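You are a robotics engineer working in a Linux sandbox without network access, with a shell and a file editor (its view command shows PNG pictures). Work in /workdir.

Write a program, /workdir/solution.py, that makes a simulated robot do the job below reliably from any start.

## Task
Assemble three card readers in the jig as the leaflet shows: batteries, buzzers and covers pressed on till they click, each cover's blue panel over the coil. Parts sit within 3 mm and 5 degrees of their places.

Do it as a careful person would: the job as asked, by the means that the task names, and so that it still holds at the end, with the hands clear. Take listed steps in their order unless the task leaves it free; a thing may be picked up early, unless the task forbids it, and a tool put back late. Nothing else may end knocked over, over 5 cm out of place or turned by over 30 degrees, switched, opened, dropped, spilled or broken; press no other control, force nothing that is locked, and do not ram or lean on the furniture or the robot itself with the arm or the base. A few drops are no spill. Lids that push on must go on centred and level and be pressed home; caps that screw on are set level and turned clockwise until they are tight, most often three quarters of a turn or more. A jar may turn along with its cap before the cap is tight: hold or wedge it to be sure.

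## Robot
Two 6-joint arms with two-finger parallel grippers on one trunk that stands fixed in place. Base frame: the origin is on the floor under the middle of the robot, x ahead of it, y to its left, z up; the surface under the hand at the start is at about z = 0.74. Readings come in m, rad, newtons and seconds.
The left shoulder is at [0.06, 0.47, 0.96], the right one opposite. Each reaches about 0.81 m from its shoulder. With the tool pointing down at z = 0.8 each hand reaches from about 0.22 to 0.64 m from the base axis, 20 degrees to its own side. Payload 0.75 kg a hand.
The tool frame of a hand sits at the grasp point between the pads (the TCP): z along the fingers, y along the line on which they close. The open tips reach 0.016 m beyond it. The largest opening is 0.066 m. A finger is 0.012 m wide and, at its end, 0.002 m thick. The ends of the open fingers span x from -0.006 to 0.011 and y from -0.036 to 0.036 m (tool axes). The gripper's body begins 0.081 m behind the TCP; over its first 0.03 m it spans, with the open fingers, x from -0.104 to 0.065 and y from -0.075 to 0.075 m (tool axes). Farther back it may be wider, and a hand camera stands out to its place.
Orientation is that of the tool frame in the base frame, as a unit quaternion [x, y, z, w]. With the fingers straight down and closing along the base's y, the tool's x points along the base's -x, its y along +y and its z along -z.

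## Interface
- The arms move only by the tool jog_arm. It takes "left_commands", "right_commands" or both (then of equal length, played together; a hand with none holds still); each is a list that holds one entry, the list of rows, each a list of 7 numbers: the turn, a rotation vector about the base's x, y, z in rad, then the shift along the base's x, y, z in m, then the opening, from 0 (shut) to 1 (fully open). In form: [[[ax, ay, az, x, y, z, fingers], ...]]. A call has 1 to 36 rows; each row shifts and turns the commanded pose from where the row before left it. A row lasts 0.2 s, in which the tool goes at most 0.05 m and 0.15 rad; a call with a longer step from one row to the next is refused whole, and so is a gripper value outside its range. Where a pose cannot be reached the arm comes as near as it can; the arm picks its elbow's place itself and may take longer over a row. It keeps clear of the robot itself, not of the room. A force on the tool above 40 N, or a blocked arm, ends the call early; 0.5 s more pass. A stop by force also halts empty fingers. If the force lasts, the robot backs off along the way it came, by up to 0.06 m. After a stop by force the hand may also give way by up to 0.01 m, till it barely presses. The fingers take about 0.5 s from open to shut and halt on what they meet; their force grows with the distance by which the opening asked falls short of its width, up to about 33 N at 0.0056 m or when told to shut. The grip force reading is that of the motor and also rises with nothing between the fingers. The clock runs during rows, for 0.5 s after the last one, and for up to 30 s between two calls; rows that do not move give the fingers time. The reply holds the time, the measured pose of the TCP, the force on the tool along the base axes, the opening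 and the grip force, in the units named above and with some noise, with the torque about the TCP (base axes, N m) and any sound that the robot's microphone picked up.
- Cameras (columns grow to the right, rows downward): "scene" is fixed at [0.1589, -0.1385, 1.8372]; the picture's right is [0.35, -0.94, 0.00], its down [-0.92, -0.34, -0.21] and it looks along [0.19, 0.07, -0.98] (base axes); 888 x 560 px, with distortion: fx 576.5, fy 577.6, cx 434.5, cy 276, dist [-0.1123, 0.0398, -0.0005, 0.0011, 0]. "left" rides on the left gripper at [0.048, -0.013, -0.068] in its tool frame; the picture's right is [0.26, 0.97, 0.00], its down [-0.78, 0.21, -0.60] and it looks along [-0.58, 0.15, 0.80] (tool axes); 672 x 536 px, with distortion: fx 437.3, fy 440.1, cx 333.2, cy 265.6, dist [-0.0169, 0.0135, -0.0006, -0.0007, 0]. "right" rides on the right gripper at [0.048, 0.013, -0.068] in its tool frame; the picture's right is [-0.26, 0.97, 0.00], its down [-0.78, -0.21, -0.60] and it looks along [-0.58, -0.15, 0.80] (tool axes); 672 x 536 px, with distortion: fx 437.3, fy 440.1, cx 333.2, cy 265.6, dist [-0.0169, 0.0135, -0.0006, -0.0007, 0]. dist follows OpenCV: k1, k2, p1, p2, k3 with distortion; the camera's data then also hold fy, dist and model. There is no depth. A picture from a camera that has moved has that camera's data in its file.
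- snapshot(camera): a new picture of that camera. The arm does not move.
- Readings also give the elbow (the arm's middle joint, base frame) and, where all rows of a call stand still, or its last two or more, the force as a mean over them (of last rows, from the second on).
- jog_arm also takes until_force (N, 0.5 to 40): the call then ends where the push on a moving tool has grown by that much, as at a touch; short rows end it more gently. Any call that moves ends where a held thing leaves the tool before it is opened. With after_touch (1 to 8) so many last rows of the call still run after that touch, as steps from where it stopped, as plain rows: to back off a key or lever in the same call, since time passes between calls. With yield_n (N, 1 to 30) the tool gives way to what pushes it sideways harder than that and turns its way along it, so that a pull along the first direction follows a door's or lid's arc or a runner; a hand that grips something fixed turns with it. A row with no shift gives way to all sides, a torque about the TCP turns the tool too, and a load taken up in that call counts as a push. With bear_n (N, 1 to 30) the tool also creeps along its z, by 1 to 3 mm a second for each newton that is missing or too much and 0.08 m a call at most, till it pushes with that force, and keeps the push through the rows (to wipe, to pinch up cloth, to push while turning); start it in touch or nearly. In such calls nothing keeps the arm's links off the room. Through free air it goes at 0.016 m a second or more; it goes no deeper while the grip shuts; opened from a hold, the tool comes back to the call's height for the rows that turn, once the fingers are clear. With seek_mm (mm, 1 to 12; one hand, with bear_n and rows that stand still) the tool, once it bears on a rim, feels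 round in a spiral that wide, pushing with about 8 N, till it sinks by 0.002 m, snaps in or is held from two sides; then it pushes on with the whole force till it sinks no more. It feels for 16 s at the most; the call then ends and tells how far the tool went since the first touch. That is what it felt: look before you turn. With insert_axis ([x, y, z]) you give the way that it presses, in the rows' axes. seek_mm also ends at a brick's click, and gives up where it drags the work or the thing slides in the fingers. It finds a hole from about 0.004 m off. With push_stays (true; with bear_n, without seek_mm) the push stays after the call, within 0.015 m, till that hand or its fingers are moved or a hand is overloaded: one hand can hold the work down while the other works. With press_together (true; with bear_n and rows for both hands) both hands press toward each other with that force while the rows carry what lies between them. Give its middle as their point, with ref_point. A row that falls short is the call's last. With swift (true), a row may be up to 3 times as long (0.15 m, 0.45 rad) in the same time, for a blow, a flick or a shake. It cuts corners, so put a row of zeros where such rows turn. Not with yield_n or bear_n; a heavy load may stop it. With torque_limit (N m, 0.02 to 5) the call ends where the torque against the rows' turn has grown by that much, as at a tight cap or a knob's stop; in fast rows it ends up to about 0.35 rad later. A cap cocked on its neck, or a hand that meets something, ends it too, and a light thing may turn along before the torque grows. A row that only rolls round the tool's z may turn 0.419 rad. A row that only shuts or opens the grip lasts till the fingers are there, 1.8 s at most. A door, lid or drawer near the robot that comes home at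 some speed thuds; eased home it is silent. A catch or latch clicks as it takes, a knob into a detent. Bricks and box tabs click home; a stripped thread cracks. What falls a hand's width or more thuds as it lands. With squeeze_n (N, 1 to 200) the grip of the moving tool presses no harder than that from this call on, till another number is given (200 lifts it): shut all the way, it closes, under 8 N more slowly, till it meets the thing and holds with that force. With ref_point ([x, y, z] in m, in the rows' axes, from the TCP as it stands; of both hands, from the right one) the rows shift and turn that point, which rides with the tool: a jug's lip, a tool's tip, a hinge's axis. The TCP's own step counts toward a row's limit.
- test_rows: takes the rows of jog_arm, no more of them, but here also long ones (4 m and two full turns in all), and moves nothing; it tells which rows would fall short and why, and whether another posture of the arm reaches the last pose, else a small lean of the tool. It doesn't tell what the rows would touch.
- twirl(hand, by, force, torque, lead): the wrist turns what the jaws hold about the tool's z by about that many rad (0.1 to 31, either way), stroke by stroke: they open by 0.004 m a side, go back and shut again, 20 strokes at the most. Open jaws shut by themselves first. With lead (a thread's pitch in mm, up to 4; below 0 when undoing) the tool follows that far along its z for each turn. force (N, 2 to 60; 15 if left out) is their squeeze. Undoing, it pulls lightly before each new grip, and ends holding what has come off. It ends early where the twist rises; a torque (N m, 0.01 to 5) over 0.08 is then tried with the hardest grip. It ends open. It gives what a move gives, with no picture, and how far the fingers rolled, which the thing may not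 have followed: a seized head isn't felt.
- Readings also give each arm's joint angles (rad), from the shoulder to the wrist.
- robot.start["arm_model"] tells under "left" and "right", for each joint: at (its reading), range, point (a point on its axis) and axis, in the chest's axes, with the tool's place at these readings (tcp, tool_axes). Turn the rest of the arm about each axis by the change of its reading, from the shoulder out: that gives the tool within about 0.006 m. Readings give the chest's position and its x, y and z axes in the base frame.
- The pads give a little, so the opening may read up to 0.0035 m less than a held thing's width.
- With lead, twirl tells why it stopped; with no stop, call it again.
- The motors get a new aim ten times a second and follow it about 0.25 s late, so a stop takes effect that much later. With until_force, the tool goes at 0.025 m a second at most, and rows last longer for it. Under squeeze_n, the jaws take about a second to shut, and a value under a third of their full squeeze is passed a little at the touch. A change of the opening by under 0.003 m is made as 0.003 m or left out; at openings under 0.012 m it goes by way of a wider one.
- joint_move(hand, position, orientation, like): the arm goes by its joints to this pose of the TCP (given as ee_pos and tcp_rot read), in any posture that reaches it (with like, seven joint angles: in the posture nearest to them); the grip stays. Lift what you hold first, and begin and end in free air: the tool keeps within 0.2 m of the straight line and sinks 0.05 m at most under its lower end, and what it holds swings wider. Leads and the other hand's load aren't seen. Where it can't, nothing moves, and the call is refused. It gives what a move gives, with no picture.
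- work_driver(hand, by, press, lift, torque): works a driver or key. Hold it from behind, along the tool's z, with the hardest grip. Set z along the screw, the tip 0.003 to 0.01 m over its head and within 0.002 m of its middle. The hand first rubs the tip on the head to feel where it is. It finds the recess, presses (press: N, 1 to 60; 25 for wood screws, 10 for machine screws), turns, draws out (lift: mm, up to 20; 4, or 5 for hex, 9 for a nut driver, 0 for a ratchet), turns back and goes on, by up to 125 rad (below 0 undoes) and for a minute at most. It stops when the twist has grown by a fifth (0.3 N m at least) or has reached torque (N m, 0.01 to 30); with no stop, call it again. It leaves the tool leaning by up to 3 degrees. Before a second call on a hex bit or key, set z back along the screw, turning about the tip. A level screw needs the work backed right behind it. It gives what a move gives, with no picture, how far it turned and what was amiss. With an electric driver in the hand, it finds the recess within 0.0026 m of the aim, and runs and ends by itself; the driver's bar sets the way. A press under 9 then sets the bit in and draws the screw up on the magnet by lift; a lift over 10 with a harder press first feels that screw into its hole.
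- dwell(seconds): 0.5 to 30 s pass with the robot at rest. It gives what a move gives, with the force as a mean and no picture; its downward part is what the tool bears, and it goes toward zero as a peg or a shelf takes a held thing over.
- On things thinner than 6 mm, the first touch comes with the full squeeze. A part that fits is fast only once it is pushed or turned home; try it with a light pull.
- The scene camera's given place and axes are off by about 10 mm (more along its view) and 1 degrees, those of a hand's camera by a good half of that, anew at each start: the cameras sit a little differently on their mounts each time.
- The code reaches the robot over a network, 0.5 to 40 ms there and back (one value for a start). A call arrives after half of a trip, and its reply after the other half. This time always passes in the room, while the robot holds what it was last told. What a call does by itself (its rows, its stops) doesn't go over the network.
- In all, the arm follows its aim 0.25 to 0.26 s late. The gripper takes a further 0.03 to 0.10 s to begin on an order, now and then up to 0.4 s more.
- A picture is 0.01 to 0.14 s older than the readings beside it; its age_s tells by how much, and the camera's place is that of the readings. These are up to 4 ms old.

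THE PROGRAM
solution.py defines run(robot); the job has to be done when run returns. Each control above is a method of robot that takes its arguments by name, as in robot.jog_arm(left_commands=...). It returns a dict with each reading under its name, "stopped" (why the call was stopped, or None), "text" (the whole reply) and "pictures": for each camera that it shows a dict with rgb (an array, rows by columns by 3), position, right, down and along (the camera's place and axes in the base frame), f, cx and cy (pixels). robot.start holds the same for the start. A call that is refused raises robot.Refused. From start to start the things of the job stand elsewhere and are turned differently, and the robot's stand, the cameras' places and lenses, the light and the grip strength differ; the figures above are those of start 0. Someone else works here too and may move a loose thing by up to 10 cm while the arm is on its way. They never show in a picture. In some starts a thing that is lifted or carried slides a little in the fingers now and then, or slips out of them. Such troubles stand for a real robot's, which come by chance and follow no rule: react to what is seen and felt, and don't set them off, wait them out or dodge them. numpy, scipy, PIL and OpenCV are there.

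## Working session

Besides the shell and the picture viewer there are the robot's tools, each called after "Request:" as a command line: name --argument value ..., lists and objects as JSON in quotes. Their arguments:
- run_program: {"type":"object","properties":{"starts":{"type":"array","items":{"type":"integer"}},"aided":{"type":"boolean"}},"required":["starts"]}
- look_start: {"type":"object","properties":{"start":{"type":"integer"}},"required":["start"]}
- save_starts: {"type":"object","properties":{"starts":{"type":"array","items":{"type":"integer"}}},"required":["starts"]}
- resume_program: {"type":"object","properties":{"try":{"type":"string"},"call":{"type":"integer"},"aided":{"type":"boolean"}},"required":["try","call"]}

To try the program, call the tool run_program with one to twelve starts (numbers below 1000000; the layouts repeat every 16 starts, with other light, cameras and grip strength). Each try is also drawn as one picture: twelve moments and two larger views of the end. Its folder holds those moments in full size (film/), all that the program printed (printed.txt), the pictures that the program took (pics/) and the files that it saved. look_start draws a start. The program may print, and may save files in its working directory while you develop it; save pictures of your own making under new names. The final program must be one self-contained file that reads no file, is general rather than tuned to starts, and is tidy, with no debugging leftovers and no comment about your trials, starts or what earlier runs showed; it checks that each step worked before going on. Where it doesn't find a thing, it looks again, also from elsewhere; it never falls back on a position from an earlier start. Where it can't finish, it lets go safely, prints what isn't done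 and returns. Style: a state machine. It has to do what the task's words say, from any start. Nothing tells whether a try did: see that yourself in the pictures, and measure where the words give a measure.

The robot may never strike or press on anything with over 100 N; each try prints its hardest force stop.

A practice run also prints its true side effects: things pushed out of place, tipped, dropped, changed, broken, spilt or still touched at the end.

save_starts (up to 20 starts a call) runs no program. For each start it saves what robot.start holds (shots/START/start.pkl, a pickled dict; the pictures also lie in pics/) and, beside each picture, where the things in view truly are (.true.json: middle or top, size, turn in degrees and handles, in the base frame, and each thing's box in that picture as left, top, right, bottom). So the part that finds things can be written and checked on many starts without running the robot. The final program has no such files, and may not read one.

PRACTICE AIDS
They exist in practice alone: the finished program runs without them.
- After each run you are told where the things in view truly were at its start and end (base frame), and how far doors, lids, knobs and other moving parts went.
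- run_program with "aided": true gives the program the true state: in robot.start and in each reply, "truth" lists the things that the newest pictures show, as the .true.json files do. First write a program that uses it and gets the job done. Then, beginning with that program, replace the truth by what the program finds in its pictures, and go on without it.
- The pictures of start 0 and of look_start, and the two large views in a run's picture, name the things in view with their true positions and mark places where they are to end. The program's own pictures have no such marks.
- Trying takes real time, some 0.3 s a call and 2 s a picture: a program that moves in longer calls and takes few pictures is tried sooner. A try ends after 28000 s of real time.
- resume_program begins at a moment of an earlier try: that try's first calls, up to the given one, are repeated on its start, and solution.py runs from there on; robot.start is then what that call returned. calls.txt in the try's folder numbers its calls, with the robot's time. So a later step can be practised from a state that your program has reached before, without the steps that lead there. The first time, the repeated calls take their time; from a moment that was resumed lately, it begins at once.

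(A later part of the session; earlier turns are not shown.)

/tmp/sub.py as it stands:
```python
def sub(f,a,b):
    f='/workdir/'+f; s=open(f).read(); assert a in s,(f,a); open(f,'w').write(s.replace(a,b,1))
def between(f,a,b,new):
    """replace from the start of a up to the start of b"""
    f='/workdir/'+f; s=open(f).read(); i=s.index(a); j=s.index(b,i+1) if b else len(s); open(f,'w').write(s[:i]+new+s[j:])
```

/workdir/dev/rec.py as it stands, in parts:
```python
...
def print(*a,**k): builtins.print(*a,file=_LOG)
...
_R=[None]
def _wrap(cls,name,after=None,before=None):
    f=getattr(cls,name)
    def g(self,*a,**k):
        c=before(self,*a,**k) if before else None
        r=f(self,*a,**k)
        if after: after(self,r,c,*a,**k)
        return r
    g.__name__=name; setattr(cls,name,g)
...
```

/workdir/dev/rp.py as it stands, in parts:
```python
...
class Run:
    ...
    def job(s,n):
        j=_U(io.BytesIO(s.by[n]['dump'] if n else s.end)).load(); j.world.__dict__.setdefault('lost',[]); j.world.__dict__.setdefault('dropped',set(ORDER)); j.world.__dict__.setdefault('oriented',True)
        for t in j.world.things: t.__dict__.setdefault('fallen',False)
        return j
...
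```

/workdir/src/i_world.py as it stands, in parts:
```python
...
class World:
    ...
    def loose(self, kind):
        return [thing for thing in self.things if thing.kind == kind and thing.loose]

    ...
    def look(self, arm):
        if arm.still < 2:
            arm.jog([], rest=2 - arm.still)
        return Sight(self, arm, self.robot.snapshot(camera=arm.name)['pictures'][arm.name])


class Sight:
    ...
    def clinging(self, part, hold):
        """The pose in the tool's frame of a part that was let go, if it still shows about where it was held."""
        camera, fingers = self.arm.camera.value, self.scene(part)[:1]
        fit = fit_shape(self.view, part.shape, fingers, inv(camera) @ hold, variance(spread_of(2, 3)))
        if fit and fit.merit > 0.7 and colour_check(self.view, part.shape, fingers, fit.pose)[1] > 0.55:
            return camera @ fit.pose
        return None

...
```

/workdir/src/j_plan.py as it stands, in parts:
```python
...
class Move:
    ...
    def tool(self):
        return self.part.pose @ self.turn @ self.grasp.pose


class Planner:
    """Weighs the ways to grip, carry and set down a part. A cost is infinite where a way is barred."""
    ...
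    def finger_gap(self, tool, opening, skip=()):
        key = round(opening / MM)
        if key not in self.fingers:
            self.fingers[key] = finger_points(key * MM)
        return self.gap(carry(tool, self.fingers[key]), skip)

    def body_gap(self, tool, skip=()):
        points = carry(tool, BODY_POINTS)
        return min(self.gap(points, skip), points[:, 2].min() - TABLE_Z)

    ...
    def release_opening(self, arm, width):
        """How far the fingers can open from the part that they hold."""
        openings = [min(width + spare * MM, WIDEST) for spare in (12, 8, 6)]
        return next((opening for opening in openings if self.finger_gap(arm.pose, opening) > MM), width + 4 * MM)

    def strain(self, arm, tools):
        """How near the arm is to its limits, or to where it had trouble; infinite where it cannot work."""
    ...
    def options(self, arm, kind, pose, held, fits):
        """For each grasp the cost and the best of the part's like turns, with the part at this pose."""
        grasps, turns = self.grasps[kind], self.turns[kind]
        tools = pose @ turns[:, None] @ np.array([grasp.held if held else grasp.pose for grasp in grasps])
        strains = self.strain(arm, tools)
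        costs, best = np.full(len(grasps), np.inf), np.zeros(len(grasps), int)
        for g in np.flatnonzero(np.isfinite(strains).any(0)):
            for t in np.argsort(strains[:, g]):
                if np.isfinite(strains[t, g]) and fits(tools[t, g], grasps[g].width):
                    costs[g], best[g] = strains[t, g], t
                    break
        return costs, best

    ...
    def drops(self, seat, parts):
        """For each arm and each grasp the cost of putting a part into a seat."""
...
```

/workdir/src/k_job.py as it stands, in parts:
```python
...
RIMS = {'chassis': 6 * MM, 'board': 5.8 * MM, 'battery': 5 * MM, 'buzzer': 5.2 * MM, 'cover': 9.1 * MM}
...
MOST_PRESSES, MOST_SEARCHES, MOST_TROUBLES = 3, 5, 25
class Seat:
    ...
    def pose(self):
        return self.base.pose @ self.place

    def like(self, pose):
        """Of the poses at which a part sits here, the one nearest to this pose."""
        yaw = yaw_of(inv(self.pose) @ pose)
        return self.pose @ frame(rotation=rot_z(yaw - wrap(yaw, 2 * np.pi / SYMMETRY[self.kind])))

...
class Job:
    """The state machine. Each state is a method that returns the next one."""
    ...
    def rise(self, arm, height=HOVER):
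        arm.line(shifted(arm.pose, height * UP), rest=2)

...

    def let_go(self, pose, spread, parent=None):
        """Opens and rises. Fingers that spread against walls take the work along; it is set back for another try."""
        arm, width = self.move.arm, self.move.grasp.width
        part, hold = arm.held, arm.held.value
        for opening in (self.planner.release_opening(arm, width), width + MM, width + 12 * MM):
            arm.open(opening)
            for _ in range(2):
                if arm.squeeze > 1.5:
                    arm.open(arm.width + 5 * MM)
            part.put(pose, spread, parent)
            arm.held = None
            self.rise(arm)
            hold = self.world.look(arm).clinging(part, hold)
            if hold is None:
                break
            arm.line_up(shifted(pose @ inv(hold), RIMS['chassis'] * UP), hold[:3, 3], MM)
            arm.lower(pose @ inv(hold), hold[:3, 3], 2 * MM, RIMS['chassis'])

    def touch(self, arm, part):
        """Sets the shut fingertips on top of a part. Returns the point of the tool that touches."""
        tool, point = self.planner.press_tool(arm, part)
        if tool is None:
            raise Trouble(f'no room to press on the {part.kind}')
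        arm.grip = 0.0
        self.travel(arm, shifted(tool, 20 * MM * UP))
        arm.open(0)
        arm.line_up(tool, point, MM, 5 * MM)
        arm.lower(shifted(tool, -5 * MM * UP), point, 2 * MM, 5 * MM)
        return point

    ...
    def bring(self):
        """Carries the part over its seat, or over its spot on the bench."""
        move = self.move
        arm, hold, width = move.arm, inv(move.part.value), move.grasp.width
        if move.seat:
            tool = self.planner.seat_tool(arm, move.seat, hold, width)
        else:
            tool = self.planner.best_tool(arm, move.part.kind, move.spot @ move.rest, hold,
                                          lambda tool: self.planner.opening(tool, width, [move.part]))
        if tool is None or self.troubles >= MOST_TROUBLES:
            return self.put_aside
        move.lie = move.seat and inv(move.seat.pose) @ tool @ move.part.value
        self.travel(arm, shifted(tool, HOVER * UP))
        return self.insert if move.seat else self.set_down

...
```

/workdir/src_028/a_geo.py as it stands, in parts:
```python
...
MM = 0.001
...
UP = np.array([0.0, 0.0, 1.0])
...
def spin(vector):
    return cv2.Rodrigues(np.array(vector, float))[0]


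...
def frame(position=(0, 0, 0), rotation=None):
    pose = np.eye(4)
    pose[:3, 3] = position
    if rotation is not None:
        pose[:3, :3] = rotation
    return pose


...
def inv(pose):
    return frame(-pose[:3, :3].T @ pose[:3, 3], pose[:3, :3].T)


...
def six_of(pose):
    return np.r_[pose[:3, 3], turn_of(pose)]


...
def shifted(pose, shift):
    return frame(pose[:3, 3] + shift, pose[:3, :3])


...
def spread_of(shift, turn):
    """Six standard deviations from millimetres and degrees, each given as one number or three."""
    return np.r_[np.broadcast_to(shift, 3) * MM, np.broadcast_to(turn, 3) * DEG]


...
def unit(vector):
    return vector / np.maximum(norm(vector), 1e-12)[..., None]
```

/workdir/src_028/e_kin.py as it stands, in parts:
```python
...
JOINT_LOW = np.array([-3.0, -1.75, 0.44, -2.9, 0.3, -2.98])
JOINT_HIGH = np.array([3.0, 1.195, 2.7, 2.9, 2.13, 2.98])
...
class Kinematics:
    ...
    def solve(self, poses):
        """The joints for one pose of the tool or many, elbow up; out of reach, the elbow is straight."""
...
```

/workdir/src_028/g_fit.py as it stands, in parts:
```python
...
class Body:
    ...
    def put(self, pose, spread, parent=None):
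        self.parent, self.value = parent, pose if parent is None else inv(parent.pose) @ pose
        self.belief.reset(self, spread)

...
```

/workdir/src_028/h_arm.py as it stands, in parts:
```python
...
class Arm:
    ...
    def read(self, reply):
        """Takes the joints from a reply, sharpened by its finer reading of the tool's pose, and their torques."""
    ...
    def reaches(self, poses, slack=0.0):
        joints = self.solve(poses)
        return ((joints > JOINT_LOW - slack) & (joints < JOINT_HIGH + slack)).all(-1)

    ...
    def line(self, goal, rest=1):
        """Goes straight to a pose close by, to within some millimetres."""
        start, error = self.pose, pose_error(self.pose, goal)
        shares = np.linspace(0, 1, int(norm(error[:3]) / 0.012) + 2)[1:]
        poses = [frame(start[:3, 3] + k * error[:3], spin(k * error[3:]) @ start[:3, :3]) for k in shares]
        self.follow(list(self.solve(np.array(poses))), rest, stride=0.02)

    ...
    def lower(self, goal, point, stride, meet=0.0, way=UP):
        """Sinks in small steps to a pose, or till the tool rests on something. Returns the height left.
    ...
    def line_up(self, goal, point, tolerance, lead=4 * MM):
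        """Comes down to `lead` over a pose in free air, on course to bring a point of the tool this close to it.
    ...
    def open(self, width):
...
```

```bash
cd /workdir && cat dev/rp.py; cat > dev/w4.py <<'E'
exec(open('/workdir/dev/rp.py').read())
R=Run('028_start174')
for n in (371,404,434,818):
    j=R.job(n); P=Planner(j.world); m=j.move; arm=m.arm; seat=m.seat
    hold=inv(m.part.value)
    print(n,'hold vs plan',np.round(six_of(inv(m.grasp.held)@hold)*([1e3]*3+[57.3]*3),1),'along',np.round(m.grasp.held[:3,3]*1e3,1))
    for name,h in(('plan',m.grasp.held),('real',hold)):
        for cost,tilt in P.tilts['board']:
            t=seat.pose@tilt@h
            print('  ',name,'%.1f'%cost,'strain %.1f'%P.strain(arm,t),np.round(arm.solve(t),2),'body %.1f'%(1e3*P.body_gap(t)),'fing',[round(1e3*P.finger_gap(t,0.042+s),1) for s in(0,0.004)])
print(JOINT_LOW,JOINT_HIGH)
j=R.job(418); P=Planner(j.world); seat=[s for s in j.seats if s.kind=='board'][0]
d=P.drops(seat,j.world.loose('board'))
for a in range(2):
    for g in np.argsort(d[a])[:12]:
        if np.isfinite(d[a,g]): G=P.grasps['board'][g]; print(a,g,round(d[a,g],1),np.round(np.degrees(np.arcsin(-G.held[2,0]))),np.round(G.held[:3,3]*1e3,1))
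print(j.world.jig.pose[:3,3])
E
python3 dev/w4.py
```

```text
exec(open('/workdir/dev/tools.py').read())
import io
_G=globals()
def mmdeg(e): return np.asarray(e)*([1e3]*3+[1/DEG]*3)
_CELLS=np.dstack(np.meshgrid(*(np.arange(a,b,MAP_CELL) for a,b in zip(AREA_LOW,AREA_HIGH))))
class _U(pickle.Unpickler):
    def persistent_load(s,p):
        k,v=p
        return {'cls':lambda:_G[v],'shape':lambda:SHAPES[v],'robot':lambda:None,'planner':lambda:None,'cells':lambda:_CELLS,'unseen':lambda:np.ones(_CELLS.shape[:2])}[k]()
class Run:
    def __init__(s,name):
        s.dir=glob.glob(f'/workdir/runs/{name}')[0]; d=pickle.load(open(s.dir+'/log.pkl','rb')); s.log=d['log']; s.start=d['start']; s.end=d['end']
        s.by={e['n']:e for e in s.log}; s.snaps=[e['n'] for e in s.log if e['kind']=='snapshot']
        s.files=sorted([f for f in glob.glob(s.dir+'/pics/*.png') if int(os.path.basename(f).split('_')[0])>0],key=lambda f:int(os.path.basename(f).split('_')[0]))[-len(s.snaps):]
    def job(s,n):
        j=_U(io.BytesIO(s.by[n]['dump'] if n else s.end)).load(); j.world.__dict__.setdefault('lost',[]); j.world.__dict__.setdefault('dropped',set(ORDER)); j.world.__dict__.setdefault('oriented',True)
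        for t in j.world.things: t.__dict__.setdefault('fallen',False)
        return j
    def pic(s,n):
        e=s.by[n]; h=e['args']['camera']; p=dict(e['reply']['pictures'][h]); p['rgb']=cv2.imread(s.files[s.snaps.index(n)])[:,:,::-1].copy(); return h,p
    def sight(s,n):
        j=s.job(n); h,p=s.pic(n); w=j.world; arm=w.arms[h=='right']; S=Sight(w,arm,p); S.job=j; return S
def overlay(S,things=None,f=1,poses=None,crop=None,flip=False):
    items=[]
    for k,th in enumerate(things or S.world.things):
        if S.shows(th):
            P=S.in_camera(th.pose) if poses is None else poses[k]
            o=Outline(S.view,[(th.shape,P)]+S.scene(th),0); px=S.view.pixels(carry(P,o.points))
            if len(px)==0: continue
            fo,no,w=o.match(S.view,P,3); ok=(np.abs(((fo-px)*no).sum(1))<1.2)&(w>0.1)
            items+=[(px[ok],(0,255,0)),(px[~ok],(0,0,255))]
    return draw(S.view,items,f,crop,flip)
def truth_at(R,n):
    for k in range(n,0,-1):
        t=R.by[k]['reply'].get('truth')
        if t: return t
    return R.start.get('truth',[])
def errs(j,T):
    out=[]
    for th in j.world.things:
        tt=[t for t in T if KIND.get(t['name'])==th.kind]
        if not tt or isinstance(th.parent,Arm): continue
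        d=[norm(np.array(t['centre'][:2])-th.pose[:2,3]) for t in tt]; t=tt[np.argmin(d)]
        if min(d)>0.03: continue
        sd=np.sqrt(np.diag(th.belief.doubt(th.links(frame(th.pose[:3,3])))))
        out.append('%s %+.0f,%+.0f,%+.1f (%.1f,%.1f)'%(th.kind[:4],*(th.pose[:2,3]-t['centre'][:2])*1e3,(th.pose[2,3]-t['foot_top_z'][0])*1e3,sd[0]*1e3,sd[1]*1e3))
    return out
def readq(r,h):
    K=KS[h]; joints=np.array(r[f'{h}_joint angles'])[JOINT_SLOTS]*JOINT_SIGNS[h]; told=toolpose(r,h); w=np.repeat([6.0,0.5],3)
    J=K.jacobian(joints)*w[:,None]; e=pose_error(K.tool(joints),told)*w
    return joints+np.linalg.solve(J.T@J+np.eye(6),J.T@e)
def motions(R):
    cmd={}; last={}; out=[]
    for e in R.log:
        a=e['args']
        if e['kind']=='joint_move':
            h=a['hand']; cmd[h]=frame(a['position'],Rotation.from_quat(a['orientation']).as_matrix()); last[h]=(KS[h].solve(cmd[h]),readq(e['reply'],h))
        elif e['kind']=='jog_arm':
            h='left' if 'left_commands' in a else 'right'; rows=np.array(a[h+'_commands'][0]); path=[]
            if h not in cmd: continue
            for r in rows: cmd[h]=frame(cmd[h][:3,3]+r[3:6],spin(r[:3])@cmd[h][:3,:3]); path.append(KS[h].solve(cmd[h]))
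            q=readq(e['reply'],h); out.append(dict(n=e['n'],h=h,state=e['state'],rows=len(rows),path=np.array(path),aim=path[-1],q=q,aim0=last[h][0],q0=last[h][1],t=e['reply']['t'],grip=rows[-1,6])); last[h]=(path[-1],q)
    return out
371 hold vs plan [ 1.1 -0.   0.3  0.  -0.   0. ] along [ -0.  -18.7  13.5]
   plan 0.0 strain inf [-0.9   1.35  0.32  0.64  1.09  2.04] body 20.0 fing [np.float64(1.1), np.float64(1.1)]
   plan 2.3 strain inf [-0.91  1.3   0.45  0.7   1.02  1.97] body 20.0 fing [np.float64(1.1), np.float64(1.1)]
   plan 2.3 strain inf [-0.9   1.4   0.2   0.59  1.16  2.11] body 20.0 fing [np.float64(2.1), np.float64(2.1)]
   plan 2.5 strain inf [-0.91  1.41  0.2   0.65  1.18  2.1 ] body 20.0 fing [np.float64(1.1), np.float64(1.0)]
   plan 2.5 strain inf [-0.89  1.25  0.53  0.65  0.96  1.96] body 20.0 fing [np.float64(1.1), np.float64(1.0)]
   plan 4.6 strain inf [-0.92  1.27  0.52  0.77  0.97  1.9 ] body 20.0 fing [np.float64(1.1), np.float64(1.1)]
   plan 4.6 strain inf [-0.89  1.39  0.2   0.55  1.18  2.13] body 20.0 fing [np.float64(3.1), np.float64(3.1)]
   plan 5.4 strain inf [-0.92  1.41  0.2   0.67  1.22  2.12] body 20.0 fing [np.float64(1.0), np.float64(0.9)]
   plan 5.4 strain 2.4 [-0.88  1.19  0.64  0.66  0.87  1.9 ] body 20.0 fing [np.float64(1.0), np.float64(0.9)]
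   real 0.0 strain inf [-0.9   1.38  0.27  0.63  1.11  2.06] body 20.0 fing [np.float64(2.0), np.float64(2.0)]
   real 2.3 strain inf [-0.91  1.31  0.43  0.7   1.03  1.98] body 20.0 fing [np.float64(2.3), np.float64(2.3)]
   real 2.3 strain inf [-0.89  1.4   0.2   0.58  1.16  2.11] body 20.0 fing [np.float64(3.2), np.float64(3.2)]
   real 2.5 strain inf [-0.91  1.41  0.2   0.65  1.18  2.1 ] body 20.0 fing [np.float64(2.0), np.float64(1.8)]
   real 2.5 strain inf [-0.89  1.26  0.51  0.65  0.97  1.97] body 20.0 fing [np.float64(2.0), np.float64(1.8)]
   real 4.6 strain inf [-0.92  1.28  0.51  0.76  0.98  1.91] body 20.0 fing [np.float64(2.3), np.float64(2.3)]
   real 4.6 strain inf [-0.89  1.39  0.2   0.55  1.18  2.13] body 20.0 fing [np.float64(4.2), np.float64(4.2)]
   real 5.4 strain inf [-0.92  1.41  0.2   0.67  1.22  2.12] body 20.0 fing [np.float64(1.9), np.float64(1.7)]
   real 5.4 strain inf [-0.88  1.2   0.63  0.65  0.87  1.91] body 20.0 fing [np.float64(1.9), np.float64(1.7)]
404 hold vs plan [ 0.2 -0.   0.9 -0.  -0.   0. ] along [ -0.  -18.7  13.5]
   plan 0.0 strain inf [-0.9   1.35  0.32  0.64  1.09  2.04] body 20.0 fing [np.float64(1.1), np.float64(1.1)]
   plan 2.3 strain inf [-0.91  1.3   0.45  0.71  1.02  1.97] body 20.0 fing [np.float64(1.1), np.float64(1.1)]
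   plan 2.3 strain inf [-0.9   1.4   0.2   0.59  1.16  2.11] body 20.0 fing [np.float64(2.1), np.float64(2.1)]
   plan 2.5 strain inf [-0.91  1.41  0.2   0.65  1.18  2.1 ] body 20.0 fing [np.float64(1.1), np.float64(1.0)]
   plan 2.5 strain inf [-0.89  1.25  0.52  0.66  0.96  1.96] body 20.0 fing [np.float64(1.1), np.float64(1.0)]
   plan 4.6 strain inf [-0.92  1.27  0.52  0.77  0.97  1.9 ] body 20.0 fing [np.float64(1.1), np.float64(1.1)]
   plan 4.6 strain inf [-0.89  1.39  0.2   0.55  1.18  2.13] body 20.0 fing [np.float64(3.1), np.float64(3.1)]
   plan 5.4 strain inf [-0.92  1.41  0.2   0.68  1.22  2.11] body 20.0 fing [np.float64(1.0), np.float64(0.9)]
   plan 5.4 strain 2.3 [-0.89  1.19  0.64  0.66  0.87  1.9 ] body 20.0 fing [np.float64(1.0), np.float64(0.9)]
   real 0.0 strain inf [-0.9   1.37  0.29  0.64  1.1   2.05] body 20.0 fing [np.float64(1.1), np.float64(1.1)]
   real 2.3 strain inf [-0.91  1.31  0.43  0.7   1.02  1.97] body 20.0 fing [np.float64(1.3), np.float64(1.3)]
   real 2.3 strain inf [-0.9   1.4   0.2   0.59  1.16  2.11] body 20.0 fing [np.float64(2.4), np.float64(2.4)]
   real 2.5 strain inf [-0.91  1.41  0.2   0.65  1.17  2.1 ] body 20.0 fing [np.float64(1.1), np.float64(1.1)]
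   real 2.5 strain inf [-0.89  1.26  0.51  0.65  0.96  1.96] body 20.0 fing [np.float64(1.1), np.float64(1.1)]
   real 4.6 strain inf [-0.92  1.28  0.51  0.76  0.98  1.91] body 20.0 fing [np.float64(1.5), np.float64(1.5)]
   real 4.6 strain inf [-0.89  1.39  0.2   0.55  1.18  2.13] body 20.0 fing [np.float64(3.4), np.float64(3.4)]
   real 5.4 strain inf [-0.92  1.41  0.2   0.68  1.22  2.11] body 20.0 fing [np.float64(1.1), np.float64(1.1)]
   real 5.4 strain inf [-0.88  1.2   0.63  0.66  0.87  1.91] body 20.0 fing [np.float64(1.1), np.float64(1.1)]
434 hold vs plan [ 0.9 -0.   0.6  0.   0.  -0. ] along [ -0.  -18.7  13.5]
   plan 0.0 strain inf [-0.9   1.36  0.32  0.64  1.09  2.04] body 20.0 fing [np.float64(1.1), np.float64(1.1)]
   plan 2.3 strain inf [-0.91  1.3   0.44  0.71  1.02  1.97] body 20.0 fing [np.float64(1.1), np.float64(1.1)]
   plan 2.3 strain inf [-0.9   1.4   0.2   0.59  1.16  2.11] body 20.0 fing [np.float64(2.1), np.float64(2.1)]
   plan 2.5 strain inf [-0.91  1.41  0.2   0.65  1.18  2.1 ] body 20.0 fing [np.float64(1.1), np.float64(1.0)]
   plan 2.5 strain inf [-0.89  1.25  0.52  0.66  0.96  1.96] body 20.0 fing [np.float64(1.1), np.float64(1.0)]
   plan 4.6 strain inf [-0.92  1.27  0.52  0.77  0.98  1.9 ] body 20.0 fing [np.float64(1.1), np.float64(1.1)]
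   plan 4.6 strain inf [-0.89  1.39  0.2   0.55  1.18  2.13] body 20.0 fing [np.float64(3.1), np.float64(3.1)]
   plan 5.4 strain inf [-0.92  1.41  0.2   0.68  1.22  2.11] body 20.0 fing [np.float64(1.0), np.float64(0.9)]
   plan 5.4 strain 2.3 [-0.89  1.19  0.64  0.66  0.87  1.9 ] body 20.0 fing [np.float64(1.0), np.float64(0.9)]
   real 0.0 strain inf [-0.9   1.38  0.27  0.63  1.11  2.06] body 20.0 fing [np.float64(1.7), np.float64(1.7)]
   real 2.3 strain inf [-0.91  1.31  0.43  0.7   1.03  1.98] body 20.0 fing [np.float64(2.1), np.float64(2.1)]
   real 2.3 strain inf [-0.89  1.4   0.2   0.59  1.16  2.11] body 20.0 fing [np.float64(3.1), np.float64(3.1)]
   real 2.5 strain inf [-0.91  1.41  0.2   0.65  1.18  2.1 ] body 20.0 fing [np.float64(1.6), np.float64(1.5)]
   real 2.5 strain inf [-0.89  1.26  0.51  0.65  0.97  1.96] body 20.0 fing [np.float64(1.6), np.float64(1.5)]
   real 4.6 strain inf [-0.92  1.28  0.51  0.76  0.98  1.91] body 20.0 fing [np.float64(2.2), np.float64(2.2)]
   real 4.6 strain inf [-0.89  1.39  0.2   0.55  1.18  2.13] body 20.0 fing [np.float64(4.1), np.float64(4.1)]
   real 5.4 strain inf [-0.92  1.41  0.2   0.68  1.22  2.11] body 20.0 fing [np.float64(1.6), np.float64(1.5)]
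   real 5.4 strain inf [-0.88  1.2   0.63  0.66  0.88  1.91] body 20.0 fing [np.float64(1.6), np.float64(1.5)]
818 hold vs plan [-0.1 -0.  -0.2 -0.  -0.   0. ] along [ -0.  -18.7  13.5]
   plan 0.0 strain inf [-0.9   1.35  0.32  0.65  1.09  2.03] body 20.0 fing [np.float64(1.1), np.float64(1.1)]
   plan 2.3 strain inf [-0.91  1.3   0.44  0.71  1.02  1.96] body 20.0 fing [np.float64(1.1), np.float64(1.1)]
   plan 2.3 strain inf [-0.9   1.4   0.2   0.59  1.16  2.1 ] body 20.0 fing [np.float64(2.1), np.float64(2.1)]
   plan 2.5 strain inf [-0.91  1.41  0.2   0.66  1.18  2.09] body 20.0 fing [np.float64(1.1), np.float64(1.0)]
   plan 2.5 strain inf [-0.9   1.25  0.52  0.66  0.96  1.95] body 20.0 fing [np.float64(1.1), np.float64(1.0)]
   plan 4.6 strain inf [-0.92  1.27  0.52  0.77  0.97  1.9 ] body 20.0 fing [np.float64(1.1), np.float64(1.1)]
   plan 4.6 strain inf [-0.89  1.39  0.2   0.56  1.18  2.12] body 20.0 fing [np.float64(3.1), np.float64(3.1)]
   plan 5.4 strain inf [-0.92  1.41  0.2   0.68  1.22  2.11] body 20.0 fing [np.float64(1.0), np.float64(0.9)]
   plan 5.4 strain 2.4 [-0.89  1.19  0.64  0.67  0.87  1.9 ] body 20.0 fing [np.float64(1.0), np.float64(0.9)]
   real 0.0 strain inf [-0.9   1.35  0.32  0.65  1.08  2.03] body 20.0 fing [np.float64(1.0), np.float64(1.0)]
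   real 2.3 strain inf [-0.91  1.3   0.45  0.71  1.02  1.96] body 20.0 fing [np.float64(1.0), np.float64(1.0)]
   real 2.3 strain inf [-0.9   1.4   0.2   0.59  1.16  2.1 ] body 20.0 fing [np.float64(2.0), np.float64(2.0)]
   real 2.5 strain inf [-0.91  1.41  0.2   0.66  1.18  2.09] body 20.0 fing [np.float64(1.0), np.float64(0.9)]
   real 2.5 strain inf [-0.9   1.25  0.53  0.66  0.96  1.95] body 20.0 fing [np.float64(1.0), np.float64(0.9)]
   real 4.6 strain inf [-0.92  1.27  0.52  0.78  0.97  1.9 ] body 20.0 fing [np.float64(1.0), np.float64(1.0)]
   real 4.6 strain inf [-0.89  1.39  0.2   0.56  1.18  2.12] body 20.0 fing [np.float64(3.2), np.float64(3.2)]
   real 5.4 strain inf [-0.92  1.41  0.2   0.68  1.22  2.11] body 20.0 fing [np.float64(0.9), np.float64(0.8)]
   real 5.4 strain 2.3 [-0.89  1.19  0.64  0.67  0.87  1.89] body 20.0 fing [np.float64(0.9), np.float64(0.8)]
[-3.   -1.75  0.44 -2.9   0.3  -2.98] [3.    1.195 2.7   2.9   2.13  2.98 ]
0 58 9.2 -40.0 [ -0.  -18.7  13.5]
0 52 11.1 45.0 [ -0.  -14.4  17.6]
0 51 11.6 45.0 [ -0.  -10.4  17.6]
0 55 11.8 50.0 [ -0.  -15.5  17.1]
0 54 12.0 50.0 [ -0.  -11.5  17.1]
1 52 11.6 45.0 [ -0.  -14.4  17.6]
1 55 12.2 50.0 [ -0.  -15.5  17.1]
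1 54 12.5 50.0 [ -0.  -11.5  17.1]
[ 0.561 -0.084  0.739]
```

```bash
cd /workdir && cat > /tmp/e2.py <<'E'
exec(open('dev/sub.py').read())
sub('src/j_plan.py','''        """For each grasp the cost and the best of the part's like turns, with the part at this pose."""
''','''        """For each grasp the cost and the best of the part's like turns, with the part at this pose.

        A part never sits in the fingers quite as planned, so poses at the very end of a joint's range cost more."""
''')
sub('src/j_plan.py','''        strains = self.strain(arm, tools)
        costs, best''','''        strains = self.strain(arm, tools) + 2 * ~arm.reaches(tools, -0.02)
        costs, best''')
sub('src/k_job.py','''        if tool is None or self.troubles >= MOST_TROUBLES:
            return self.put_aside
''','''        if tool is None or self.troubles >= MOST_TROUBLES:
            move.grasp.cost += 3
            return self.put_aside
''')
E
python3 /tmp/e2.py && python3 - <<'E'
import pickle
d=pickle.load(open('runs/028_start181/log.pkl','rb'))
rows=[r for e in d['log'] if 455<=e['n']<=464 for r in e['args']['left_commands'][0]]
print(rows[-1])
open('/tmp/up181.py','w').write('''
_ROWS=%r
def _rest(self):
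    seat,part=self.move.seat,self.move.part
    seat.part, seat.presses = part, 0
    self.let_go(seat.like(part.pose), spread_of(1.5, 2.5), seat.base)
    return self.inspect
Job._rest=_rest
def _upgrade(j):
    arm=j.move.arm; pose=arm.kinematics.tool(arm.aim)
    for row in np.array(_ROWS): pose=frame(pose[:3,3]+row[3:6],spin(row[:3])@pose[:3,:3])
    arm.aim=arm.sent=arm.kinematics.solve(pose); arm.read(_R[0].start); arm.clicked=True; arm.grip=_ROWS[-1][6]
_wrap(Sight,'clinging',after=lambda s,r,c,*a:print('    clinging',r is not None))
_wrap(Planner,'release_opening',after=lambda s,r,c,*a:print('    release',r))
Job.choose=lambda self:self.finish
'''%rows)
E
python3 build.py resume=028_start181:454:_rest /tmp/up181.py
```

```text
[0.0, 0.0, 0.0, 0.0, 0.0, 0.0, 0.5454545454545455]
built 2708 lines
```

Request:
resume_program --try "028_start181" --call 464 --aided true

```text
start 181: the program ran to its end; ended at 577 s after 43 calls; force stops 0; side effects: none; picture: runs/030_start181/film.png
truly, at the start (base frame, m): reader chassis middle [0.29, 0.105, 0.749], turned -2.0 degrees; reader board middle [0.362, 0.231, 0.756], turned -98.0 degrees; reader chassis middle [0.396, 0.386, 0.749], turned 109.0 degrees; reader board middle [0.363, 0.15, 0.756], turned -88.0 degrees; reader chassis middle [0.535, 0.257, 0.749], turned -128.0 degrees; reader board middle [0.363, 0.072, 0.756], turned -86.0 degrees; battery pack middle [0.296, -0.105, 0.747], turned 92.0 degrees; buzzer middle [0.585, -0.302, 0.747], turned -30.0 degrees; reader cover middle [0.507, -0.288, 0.75], turned -29.0 degrees; battery pack middle [0.331, -0.182, 0.747], turned -68.0 degrees; buzzer middle [0.487, -0.519, 0.747], turned -47.0 degrees; reader cover middle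 [0.424, -0.4, 0.75], turned -92.0 degrees; battery pack middle [0.467, 0.101, 0.747], turned -139.0 degrees; buzzer middle [0.402, -0.115, 0.747], turned -145.0 degrees; reader cover middle [0.612, -0.465, 0.75], turned -80.0 degrees; leaflet middle [0.687, -0.097, 0.887], turned -90.0 degrees
truly, at the end (base frame, m): reader chassis middle [0.509, -0.089, 0.766], turned -90.0 degrees; reader board middle [0.53, -0.179, 0.774], turned -90.0 degrees; reader chassis middle [0.509, 0.0, 0.766], turned -90.0 degrees; reader board middle [0.531, -0.001, 0.774], turned -90.0 degrees; reader chassis middle [0.508, -0.18, 0.766], turned -90.0 degrees; reader board middle [0.531, -0.089, 0.774], turned -90.0 degrees; battery pack middle [0.478, -0.167, 0.774], turned 90.0 degrees; buzzer middle [0.585, -0.302, 0.747], turned -30.0 degrees; reader cover middle [0.507, -0.288, 0.75], turned -29.0 degrees; battery pack middle [0.479, -0.077, 0.774], turned -90.0 degrees; buzzer middle [0.487, -0.519, 0.747], turned -47.0 degrees; reader cover middle [0.424, -0.4, 0.75], turned -92.0 degrees; battery pack middle [0.479, 0.012, 0.774], turned 89.0 degrees; buzzer middle [0.402, -0.115, 0.747], turned -145.0 degrees; reader cover middle [0.612, -0.465, 0.75], turned -80.0 degrees
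Not done: the buzzer of reader 1, the buzzer of reader 2, the buzzer of reader 3, the cover of reader 1, the c
END t=577 calls=496 cpu=4
```

```bash
cd /workdir && ./pl 030_start181 | head -60 | cut -c1-170
```

```text
 release 0.036000000000000004
 line [0.5 0.7 -0.3 -0.2 -0.1 0.6]
 clinging True
 line [0.5 -0.4 2.7 -0.3 -0.1 0.0]
 lower 1 h0.2 [0.7 -0.4 -0.2 -0.4 -0.2 0.1]
 lower 7 h0.8 [-0.3 -0.2 -0.7 -0.2 -0.0 0.4]
 open 33.0 -> 36.1
 line [0.7 1.0 -3.2 -0.3 -0.1 0.5]
 clinging True
 line [1.1 1.2 -1.1 -0.2 -0.2 0.3]
 lower 2 h-2.1 [1.3 -0.0 2.1 -0.4 -0.5 0.5]
 lower 6 h0.6 [-0.7 0.6 -0.6 -0.3 -0.2 0.2]
 open 44.0 -> 42.9
 line [-0.2 1.3 -2.2 -0.2 -0.1 0.5]
 clinging True
 line [1.0 -0.6 2.2 -0.4 -0.5 0.2]
 lower 1 h-1.0 [1.2 -0.8 1.0 -0.6 -0.6 0.3]
 lower 6 h0.6 [-0.5 0.5 -0.6 -0.3 -0.2 0.5]
[#493 571s] INSPECT 
 look #495 l: chas q0.65 s1, batt q1.00 s0, jig q0.83 s3, boar q0.92 s5
 offset [0.0 -0.1 -0.0 -0.7 0.2 -0.6]
[#495 572s] FINISH 
[#496 577s] REPORT 
Not done: the buzzer of reader 1, the buzzer of reader 2, the buzzer of reader 3, the cover of reader 1, the cover of reader 2, the cover of reader 3
END t=577 calls=496 cpu=4
```

```bash
cd /workdir && ls runs/030_start181/pics; python3 - <<'E'
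import cv2,glob,numpy as np,pickle
fs=sorted(glob.glob('runs/030_start181/pics/*_left.png'))[-4:]
ims=[cv2.imread(f) for f in fs]
cv2.imwrite('v/z9.png',np.vstack([np.hstack(ims[:2]),np.hstack(ims[2:])]))
d=pickle.load(open('runs/030_start181/log.pkl','rb'))
for e in d['log']:
    r=e['reply']
    ch=[np.round(t['centre'],4).tolist() for t in r.get('truth',[]) if 'chassis' in t['name'] and abs(t['centre'][1])<0.03]
    print(e['n'],e['kind'],r.get('left_gripper_width'),r.get('left_grip_force'),r.get('left_ee_pos'),r.get('left_force'),ch if e['kind']=='snapshot' else '')
E
```

```text
511_left.json
511_left.png
527_left.json
527_left.png
541_left.json
541_left.png
552_left.json
552_left.png
454 jog_arm 0.0361 0.6 [0.4776, 0.0229, 0.8172] [2.2, -1.7, -6.7] 
455 snapshot None None None None [[0.506, 0.0, 0.8]]
456 jog_arm 0.0361 0.3 [0.4785, 0.0216, 0.8071] [-8.4, 9.1, 1.4] 
457 jog_arm 0.0361 0.5 [0.4791, 0.0224, 0.7937] [1.5, -1.9, 2.1] 
458 jog_arm 0.0361 0.3 [0.4787, 0.0225, 0.7926] [-0.6, 0.1, 2.9] 
459 jog_arm 0.0361 0.6 [0.4789, 0.0223, 0.7909] [1.6, -0.5, 2.4] 
460 jog_arm 0.0361 0.4 [0.4778, 0.0222, 0.7883] [-1.6, 1.6, 2.7] 
461 jog_arm 0.0359 0.0 [0.4783, 0.022, 0.7864] [-6.1, 5.0, 2.4] 
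462 jog_arm 0.0359 0.3 [0.4785, 0.0229, 0.7849] [-9.9, 7.7, 5.1] 
463 jog_arm 0.0361 1.3 [0.4792, 0.0226, 0.784] [-9.5, 8.3, 4.5] 
464 jog_arm 0.0363 1.0 [0.4792, 0.0227, 0.7832] [-8.6, 7.4, 7.3] 
465 jog_arm 0.0363 1.3 [0.4792, 0.0227, 0.7831] [1.1, -1.2, 3.9] 
466 jog_arm 0.0361 8.1 [0.4794, 0.0228, 0.7832] [-2.9, 2.0, 3.7] 
467 jog_arm 0.0361 8.1 [0.4794, 0.0228, 0.7833] [-3.4, 2.4, 5.4] 
468 jog_arm 0.0361 8.8 [0.4794, 0.0227, 0.7834] [-2.2, 1.7, 3.6] 
469 jog_arm 0.0407 0.1 [0.4778, 0.0218, 0.7834] [-4.3, 3.0, 4.2] 
470 jog_arm 0.0409 0.1 [0.4771, 0.0219, 0.8183] [2.9, -1.7, -5.4] 
471 snapshot None None None None [[0.508, 0.0, 0.8]]
472 jog_arm 0.0409 0.0 [0.4769, 0.0217, 0.81] [13.6, -12.8, -3.0] 
473 jog_arm 0.0409 0.0 [0.4763, 0.0213, 0.7981] [0.4, -2.0, 2.3] 
474 jog_arm 0.0409 0.0 [0.4786, 0.0241, 0.7951] [0.3, -0.5, 2.4] 
475 jog_arm 0.0409 0.2 [0.4759, 0.0227, 0.791] [-7.7, 7.3, 3.5] 
476 jog_arm 0.0407 0.1 [0.4757, 0.0223, 0.7902] [-4.7, 4.3, 3.7] 
477 jog_arm 0.0407 0.1 [0.4761, 0.0228, 0.789] [-6.3, 5.3, 4.8] 
478 jog_arm 0.0409 0.0 [0.4773, 0.0235, 0.7856] [-6.0, 4.8, 2.6] 
479 jog_arm 0.0409 0.0 [0.4772, 0.0231, 0.7843] [-7.9, 6.7, 4.6] 
480 jog_arm 0.0407 0.1 [0.4773, 0.0229, 0.7841] [-4.6, 4.9, 4.4] 
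481 jog_arm 0.0407 0.1 [0.4772, 0.0224, 0.7837] [1.5, -0.6, 4.8] 
482 jog_arm 0.0429 0.1 [0.4764, 0.0222, 0.7836] [-3.8, 3.7, 7.8] 
483 jog_arm 0.0442 1.9 [0.4759, 0.0213, 0.8181] [0.8, -1.9, -6.4] 
484 snapshot None None None None [[0.508, 0.0, 0.798]]
485 jog_arm 0.0442 1.8 [0.4753, 0.0239, 0.8045] [12.3, -11.1, -4.2] 
486 jog_arm 0.0442 1.8 [0.4728, 0.0245, 0.7915] [-1.0, 1.1, 2.0] 
487 jog_arm 0.0442 2.4 [0.4724, 0.0249, 0.7889] [-2.5, 2.1, 1.7] 
488 jog_arm 0.0442 1.7 [0.4723, 0.0244, 0.7858] [-0.7, 0.1, 2.4] 
489 jog_arm 0.0442 2.0 [0.4725, 0.0242, 0.7836] [-2.4, 1.8, 2.7] 
490 jog_arm 0.044 1.6 [0.4728, 0.0242, 0.7811] [-5.0, 3.0, 3.6] 
491 jog_arm 0.044 1.7 [0.4732, 0.0238, 0.7808] [1.2, -0.7, 2.4] 
492 jog_arm 0.044 1.4 [0.4734, 0.0237, 0.7807] [-3.6, 3.3, 5.1] 
493 jog_arm 0.044 2.0 [0.4735, 0.0238, 0.7803] [-4.0, 4.3, 4.8] 
494 jog_arm 0.044 0.7 [0.4736, 0.0238, 0.7802] [-4.9, 5.1, 6.5] 
495 snapshot None None None None [[0.508, -0.001, 0.766]]
496 jog_arm 0.0438 0.1 [0.2728, 0.4782, 0.972] [5.2, -0.9, 0.5] 
```

View /workdir/v/z9.png

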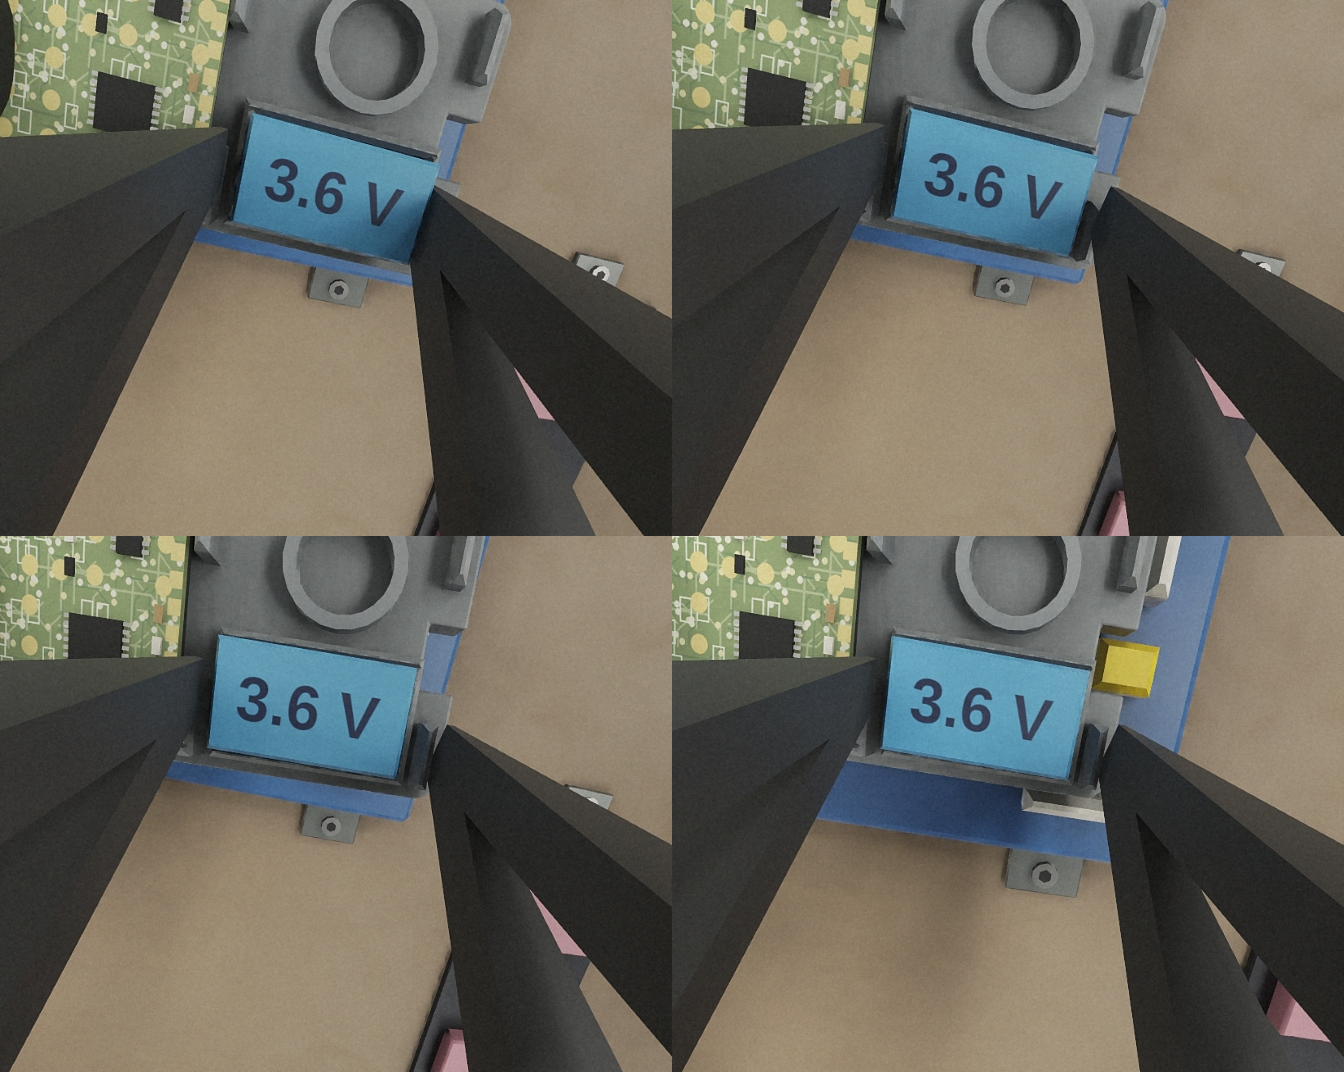

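```bash
cd /workdir && cat src/c_parts.py; python3 - <<'E'
import pickle
d=pickle.load(open('runs/028_start181/log.pkl','rb'))
for e in d['log']:
    r=e['reply']
    if 458<=e['n']<=467: print(e['n'],e['kind'],r.get('left_gripper_width'),r.get('left_grip_force'),r.get('left_ee_pos'),r.get('left_force'))
E
```

```text
# ------------------------------------------------------------------- parts

# Part frames: x to the right, y toward the coil end, z up from the underside; mm.

SMALL, LARGE = ('battery', 'buzzer'), ('chassis', 'cover')
NEST_PITCH = 90
PAD_TOP = 17


def jig_shape(masked=False):
    shape = Shape().wall('blue', -135, 135, -75, 75, 0, 12, 1, (1, 1, 1, 1))
    for x in (-NEST_PITCH, 0, NEST_PITCH):
        shape.box('white', x - 20, x + 20, -46, 46, 12, PAD_TOP)
        if masked:
            shape.box('any', x - 27, x + 27, -56, 56, 12, 32)
        shape.wall('yellow', x - 5, x + 5, -61.9, -49.9, 12, 23, 2.5, (1.5,) * 4)
        for a in (-1, 1):
            for b in (-1, 1):
                shape.wall('white', x + a * 27.6, x + a * 32.6, b * 40, b * 61.6, 12, 23, 2.8, (1.7,) * 4)
                shape.wall('white', x + a * 14, x + a * 32.6, b * 56.6, b * 61.6, 12, 23, 2.8, (1.7,) * 4)
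    return shape.done()


def chassis_shape():
    shape, rim = Shape(), rounded(-27, 27, -56, 56, 4)
    shape.prism('grey', np.vstack([[[-27, -49], [27, -49]], rim[10:]]), 0.3, 8.9)
    shape.prism('grey', np.vstack([rim[:5], [[-6.1, -56], [-6.1, -49], [-27, -49]]]), 0.3, 8.9)
    shape.prism('grey', np.vstack([rim[5:10], [[27, -49], [6.1, -49], [6.1, -56]]]), 0.3, 8.9)
    shape.box('grey', -15.85, 15.85, -1.85, 45.9, 8.9, 11.9)
    tall, low = (8.9, 18, 1.7, (0.95,) * 4), (8.9, 13.9, 1.5, (0.72,) * 4)
    shape.wall('grey', -24.4, 24.4, 50.65, 53.4, *tall).wall('grey', -24.4, -21.65, 38, 53.4, *tall)
    shape.wall('grey', 11.65, 24.4, 34.65, 53.4, *tall)
    for k in (-1, 1):
        shape.wall('grey', k * 21.65, k * 24.4, -9.4, 2.85, *tall).wall('grey', k * 10.1, k * 24.4, -9.4, -6.65, *tall)
        shape.wall('grey', -12.5 + k * 9.6, -12.5 + k * 11.7, -48.8, -11.4, *low)
        shape.wall('grey', -24.2, -0.8, -30.1 + k * 16.6, -30.1 + k * 18.7, *low)
        shape.wall('grey', k * 12.15, k * 24.4, -53.4, -50.4, 8.9, 14.4, 1.5, (0.9,) * 4)
        shape.mark('gold', rect(-15.5, -9.5, -32.1 + k * 11, -28.1 + k * 11), 8.9)
    shape.prism('grey', circle(12.5, -32.05, 10.85), 8.9, 14.1).mark('shade', circle(12.5, -32.05, 8.4), 14.1)
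    return shape.done()


def board_shape(rim=0.0):
    def oval(a, b):
        ring = circle(0, 0, 1)
        return np.sign(ring) * np.abs(ring) ** 0.78 * [a, b] + [-4.75, 14.35]

    shape = Shape()
    for paint, z0, z1, cut in (('gloss', 0, 2.8, 0.7), ('green', 2.8, 4.4, rim)):
        shape.box(paint, cut - 21, 21 - cut, cut - 28, 12 - cut, z0, z1)
        shape.box(paint, cut - 21, 11.05 - cut, 12 - cut, 28 - cut, z0, z1)
    shape.prism('black', oval(13.35, 10.25), 4.4, 10.3).mark('pale', oval(10.15, 7.1), 10.3)
    shape.box('black', -12.2, -3.45, -18.4, -9.5, 4.4, 6.2).box('black', 9.5, 16.45, -0.5, 4.5, 4.4, 5.7)
    return shape.box('black', 7.2, 12.9, -20.9, -16.9, 4.4, 5.8).done()


def battery_shape():
    body = rect(-9, 9, -16, 16)
    return Shape().prism('sky', rect(-7.8, 7.8, -14.8, 14.8), 0, 1.45, body).prism('sky', body, 1.45, 14).done()


def buzzer_shape():
    shape = Shape().prism('black', circle(0, 0, 7, 32), 0, 1.5, circle(0, 0, 8, 32))
    return shape.prism('black', circle(0, 0, 8, 32), 1.5, 14).mark('dot', circle(0, 0, 1.7, 12), 14).done()


def cover_shape():
    shape = Shape().prism('white', rounded(-27, 27, -56, 56, 4), 0.2, 21)
    shape.mark('navy', rounded(-21.9, 21.9, 11.35, 51.2, 3.9), 21)
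    for y in (-26, -30, -34, -38):
        shape.mark('black', rect(6.05, 19.05, y - 0.6, y + 0.6), 21)
    return shape.done()


def leaflet_shape():
    return Shape().prism('white', rect(-210, 210, -60, -55), 0.5, 295, rect(-210, 210, 19, 24)).done()


def finger_section(opening, back):
    """The outline of one finger, `back` mm behind its tip, in the tool's frame."""
    return rect(-1.53 - 0.36 * back, 8.5 + 0.2 * back, opening / 2 + 0.1 * back, opening / 2 + 1.67 + 0.43 * back)


def fingers_shape(opening):
    shape = Shape()
    for side in (1, -1):
        tip, middle, root = ((finger_section(opening / MM, back) * [1, side])[::side] for back in (0, 46, 66))
        shape.prism('finger', middle, -30, 16, tip).prism('finger', root, -50, -30, middle, edges=False)
    return shape.done()


SHAPES = {'jig': jig_shape(), 'leaflet': leaflet_shape(), 'chassis': chassis_shape(), 'board': board_shape(),
          'battery': battery_shape(), 'buzzer': buzzer_shape(), 'cover': cover_shape()}

# The jig is searched for with whatever lies in its nests, and a part that has fallen over by its plain outline.
SEARCH_SHAPES = {**SHAPES, 'jig': jig_shape(masked=True)}
TUMBLED_SHAPES = {**SHAPES, 'battery': Shape().box('sky', -9, 9, -16, 16, 0.2, 14.6).done(), 'board': board_shape(0.7)}

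458 jog_arm 0.0308 32.4 [0.4775, 0.0224, 0.7832] [2.1, -1.2, 5.7]
459 jog_arm 0.0308 31.8 [0.4775, 0.0222, 0.7832] [-4.2, 4.6, 7.1]
460 jog_arm 0.0308 32.4 [0.4775, 0.0221, 0.7832] [4.1, -3.0, 5.6]
461 jog_arm 0.0308 32.4 [0.4773, 0.0225, 0.7835] [-6.3, 4.3, 11.4]
462 jog_arm 0.0308 32.0 [0.477, 0.0228, 0.7824] [2.3, -3.6, 14.0]
463 jog_arm 0.0308 32.1 [0.4767, 0.0226, 0.7825] [-1.8, 0.4, -1.0]
464 jog_arm 0.0361 0.3 [0.4777, 0.0227, 0.7834] [-5.1, 5.1, -2.0]
465 jog_arm 0.0359 0.3 [0.4777, 0.0233, 0.8173] [1.5, -2.1, -5.8]
466 snapshot None None None None
467 jog_arm 0.0361 0.1 [0.2732, 0.4798, 0.9706] [4.9, -0.2, -0.5]
```

```bash
cd /workdir && cat > /tmp/e3.py <<'E'
exec(open('dev/sub.py').read())
between('src/k_job.py','    def let_go(','    def touch(','''    def let_go(self, pose, spread, parent=None):
        """Opens and rises. A fingertip that sticks between walls takes the work along: it is set back and slid out."""
        arm, part, hold = self.move.arm, self.move.arm.held, self.move.arm.held.value
        arm.open(self.planner.release_opening(arm, self.move.grasp.width))
        for _ in range(2):
            if arm.squeeze > 1.5:
                arm.open(arm.width + 5 * MM)
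        part.put(pose, spread, parent)
        arm.held = None
        for slide in (0, 6 * MM, -6 * MM, 9 * MM):
            if slide:
                arm.line_up(shifted(pose @ inv(hold), RIMS['chassis'] * UP), hold[:3, 3], MM)
                arm.lower(pose @ inv(hold), hold[:3, 3], 2 * MM, RIMS['chassis'])
                arm.line(shifted(arm.pose, slide * unit(np.cross(arm.pose[:3, 1], UP)) + 2 * MM * UP))
            self.rise(arm)
            hold = self.world.look(arm).clinging(part, hold)
            if hold is None:
                break

''')
E
python3 /tmp/e3.py; python3 build.py resume=028_start181:454:_rest /tmp/up181.py
```

```text
built 2709 lines
```

Request:
resume_program --try "028_start181" --call 464 --aided true

```text
start 181: the program ran to its end; ended at 591 s after 60 calls; force stops 0; side effects: cr base1 is still touched; cr cell2 is still touched; picture: runs/031_start181/film.png
truly, at the start (base frame, m): reader chassis middle [0.29, 0.105, 0.749], turned -2.0 degrees; reader board middle [0.362, 0.231, 0.756], turned -98.0 degrees; reader chassis middle [0.396, 0.386, 0.749], turned 109.0 degrees; reader board middle [0.363, 0.15, 0.756], turned -88.0 degrees; reader chassis middle [0.535, 0.257, 0.749], turned -128.0 degrees; reader board middle [0.363, 0.072, 0.756], turned -86.0 degrees; battery pack middle [0.296, -0.105, 0.747], turned 92.0 degrees; buzzer middle [0.585, -0.302, 0.747], turned -30.0 degrees; reader cover middle [0.507, -0.288, 0.75], turned -29.0 degrees; battery pack middle [0.331, -0.182, 0.747], turned -68.0 degrees; buzzer middle [0.487, -0.519, 0.747], turned -47.0 degrees; reader cover middle [0.424, -0.4, 0.75], turned -92.0 degrees; battery pack middle [0.467, 0.101, 0.747], turned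 -139.0 degrees; buzzer middle [0.402, -0.115, 0.747], turned -145.0 degrees; reader cover middle [0.612, -0.465, 0.75], turned -80.0 degrees; leaflet middle [0.687, -0.097, 0.887], turned -90.0 degrees
truly, at the end (base frame, m): reader chassis middle [0.509, -0.089, 0.766], turned -90.0 degrees; reader board middle [0.53, -0.179, 0.774], turned -90.0 degrees; reader chassis middle [0.268, 0.441, 0.939], turned -160.0 degrees; reader board middle [0.27, 0.419, 0.946], turned -160.0 degrees; reader chassis middle [0.508, -0.18, 0.766], turned -90.0 degrees; reader board middle [0.531, -0.089, 0.774], turned -90.0 degrees; battery pack middle [0.478, -0.167, 0.774], turned 90.0 degrees; buzzer middle [0.585, -0.302, 0.747], turned -30.0 degrees; reader cover middle [0.507, -0.288, 0.75], turned -29.0 degrees; battery pack middle [0.479, -0.077, 0.774], turned -90.0 degrees; buzzer middle [0.487, -0.519, 0.747], turned -47.0 degrees; reader cover middle [0.424, -0.4, 0.75], turned -92.0 degrees; battery pack middle [0.265, 0.472, 0.95], turned 19.0 degrees; buzzer middle [0.402, -0.115, 0.747], turned -145.0 degrees; reader cover middle [0.612, -0.465, 0.75], turned -80.0 degrees
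Not done: the buzzer of reader 1, the buzzer of reader 2, the buzzer of reader 3, the cover of reader 1, the c
END t=591 calls=513 cpu=4
```

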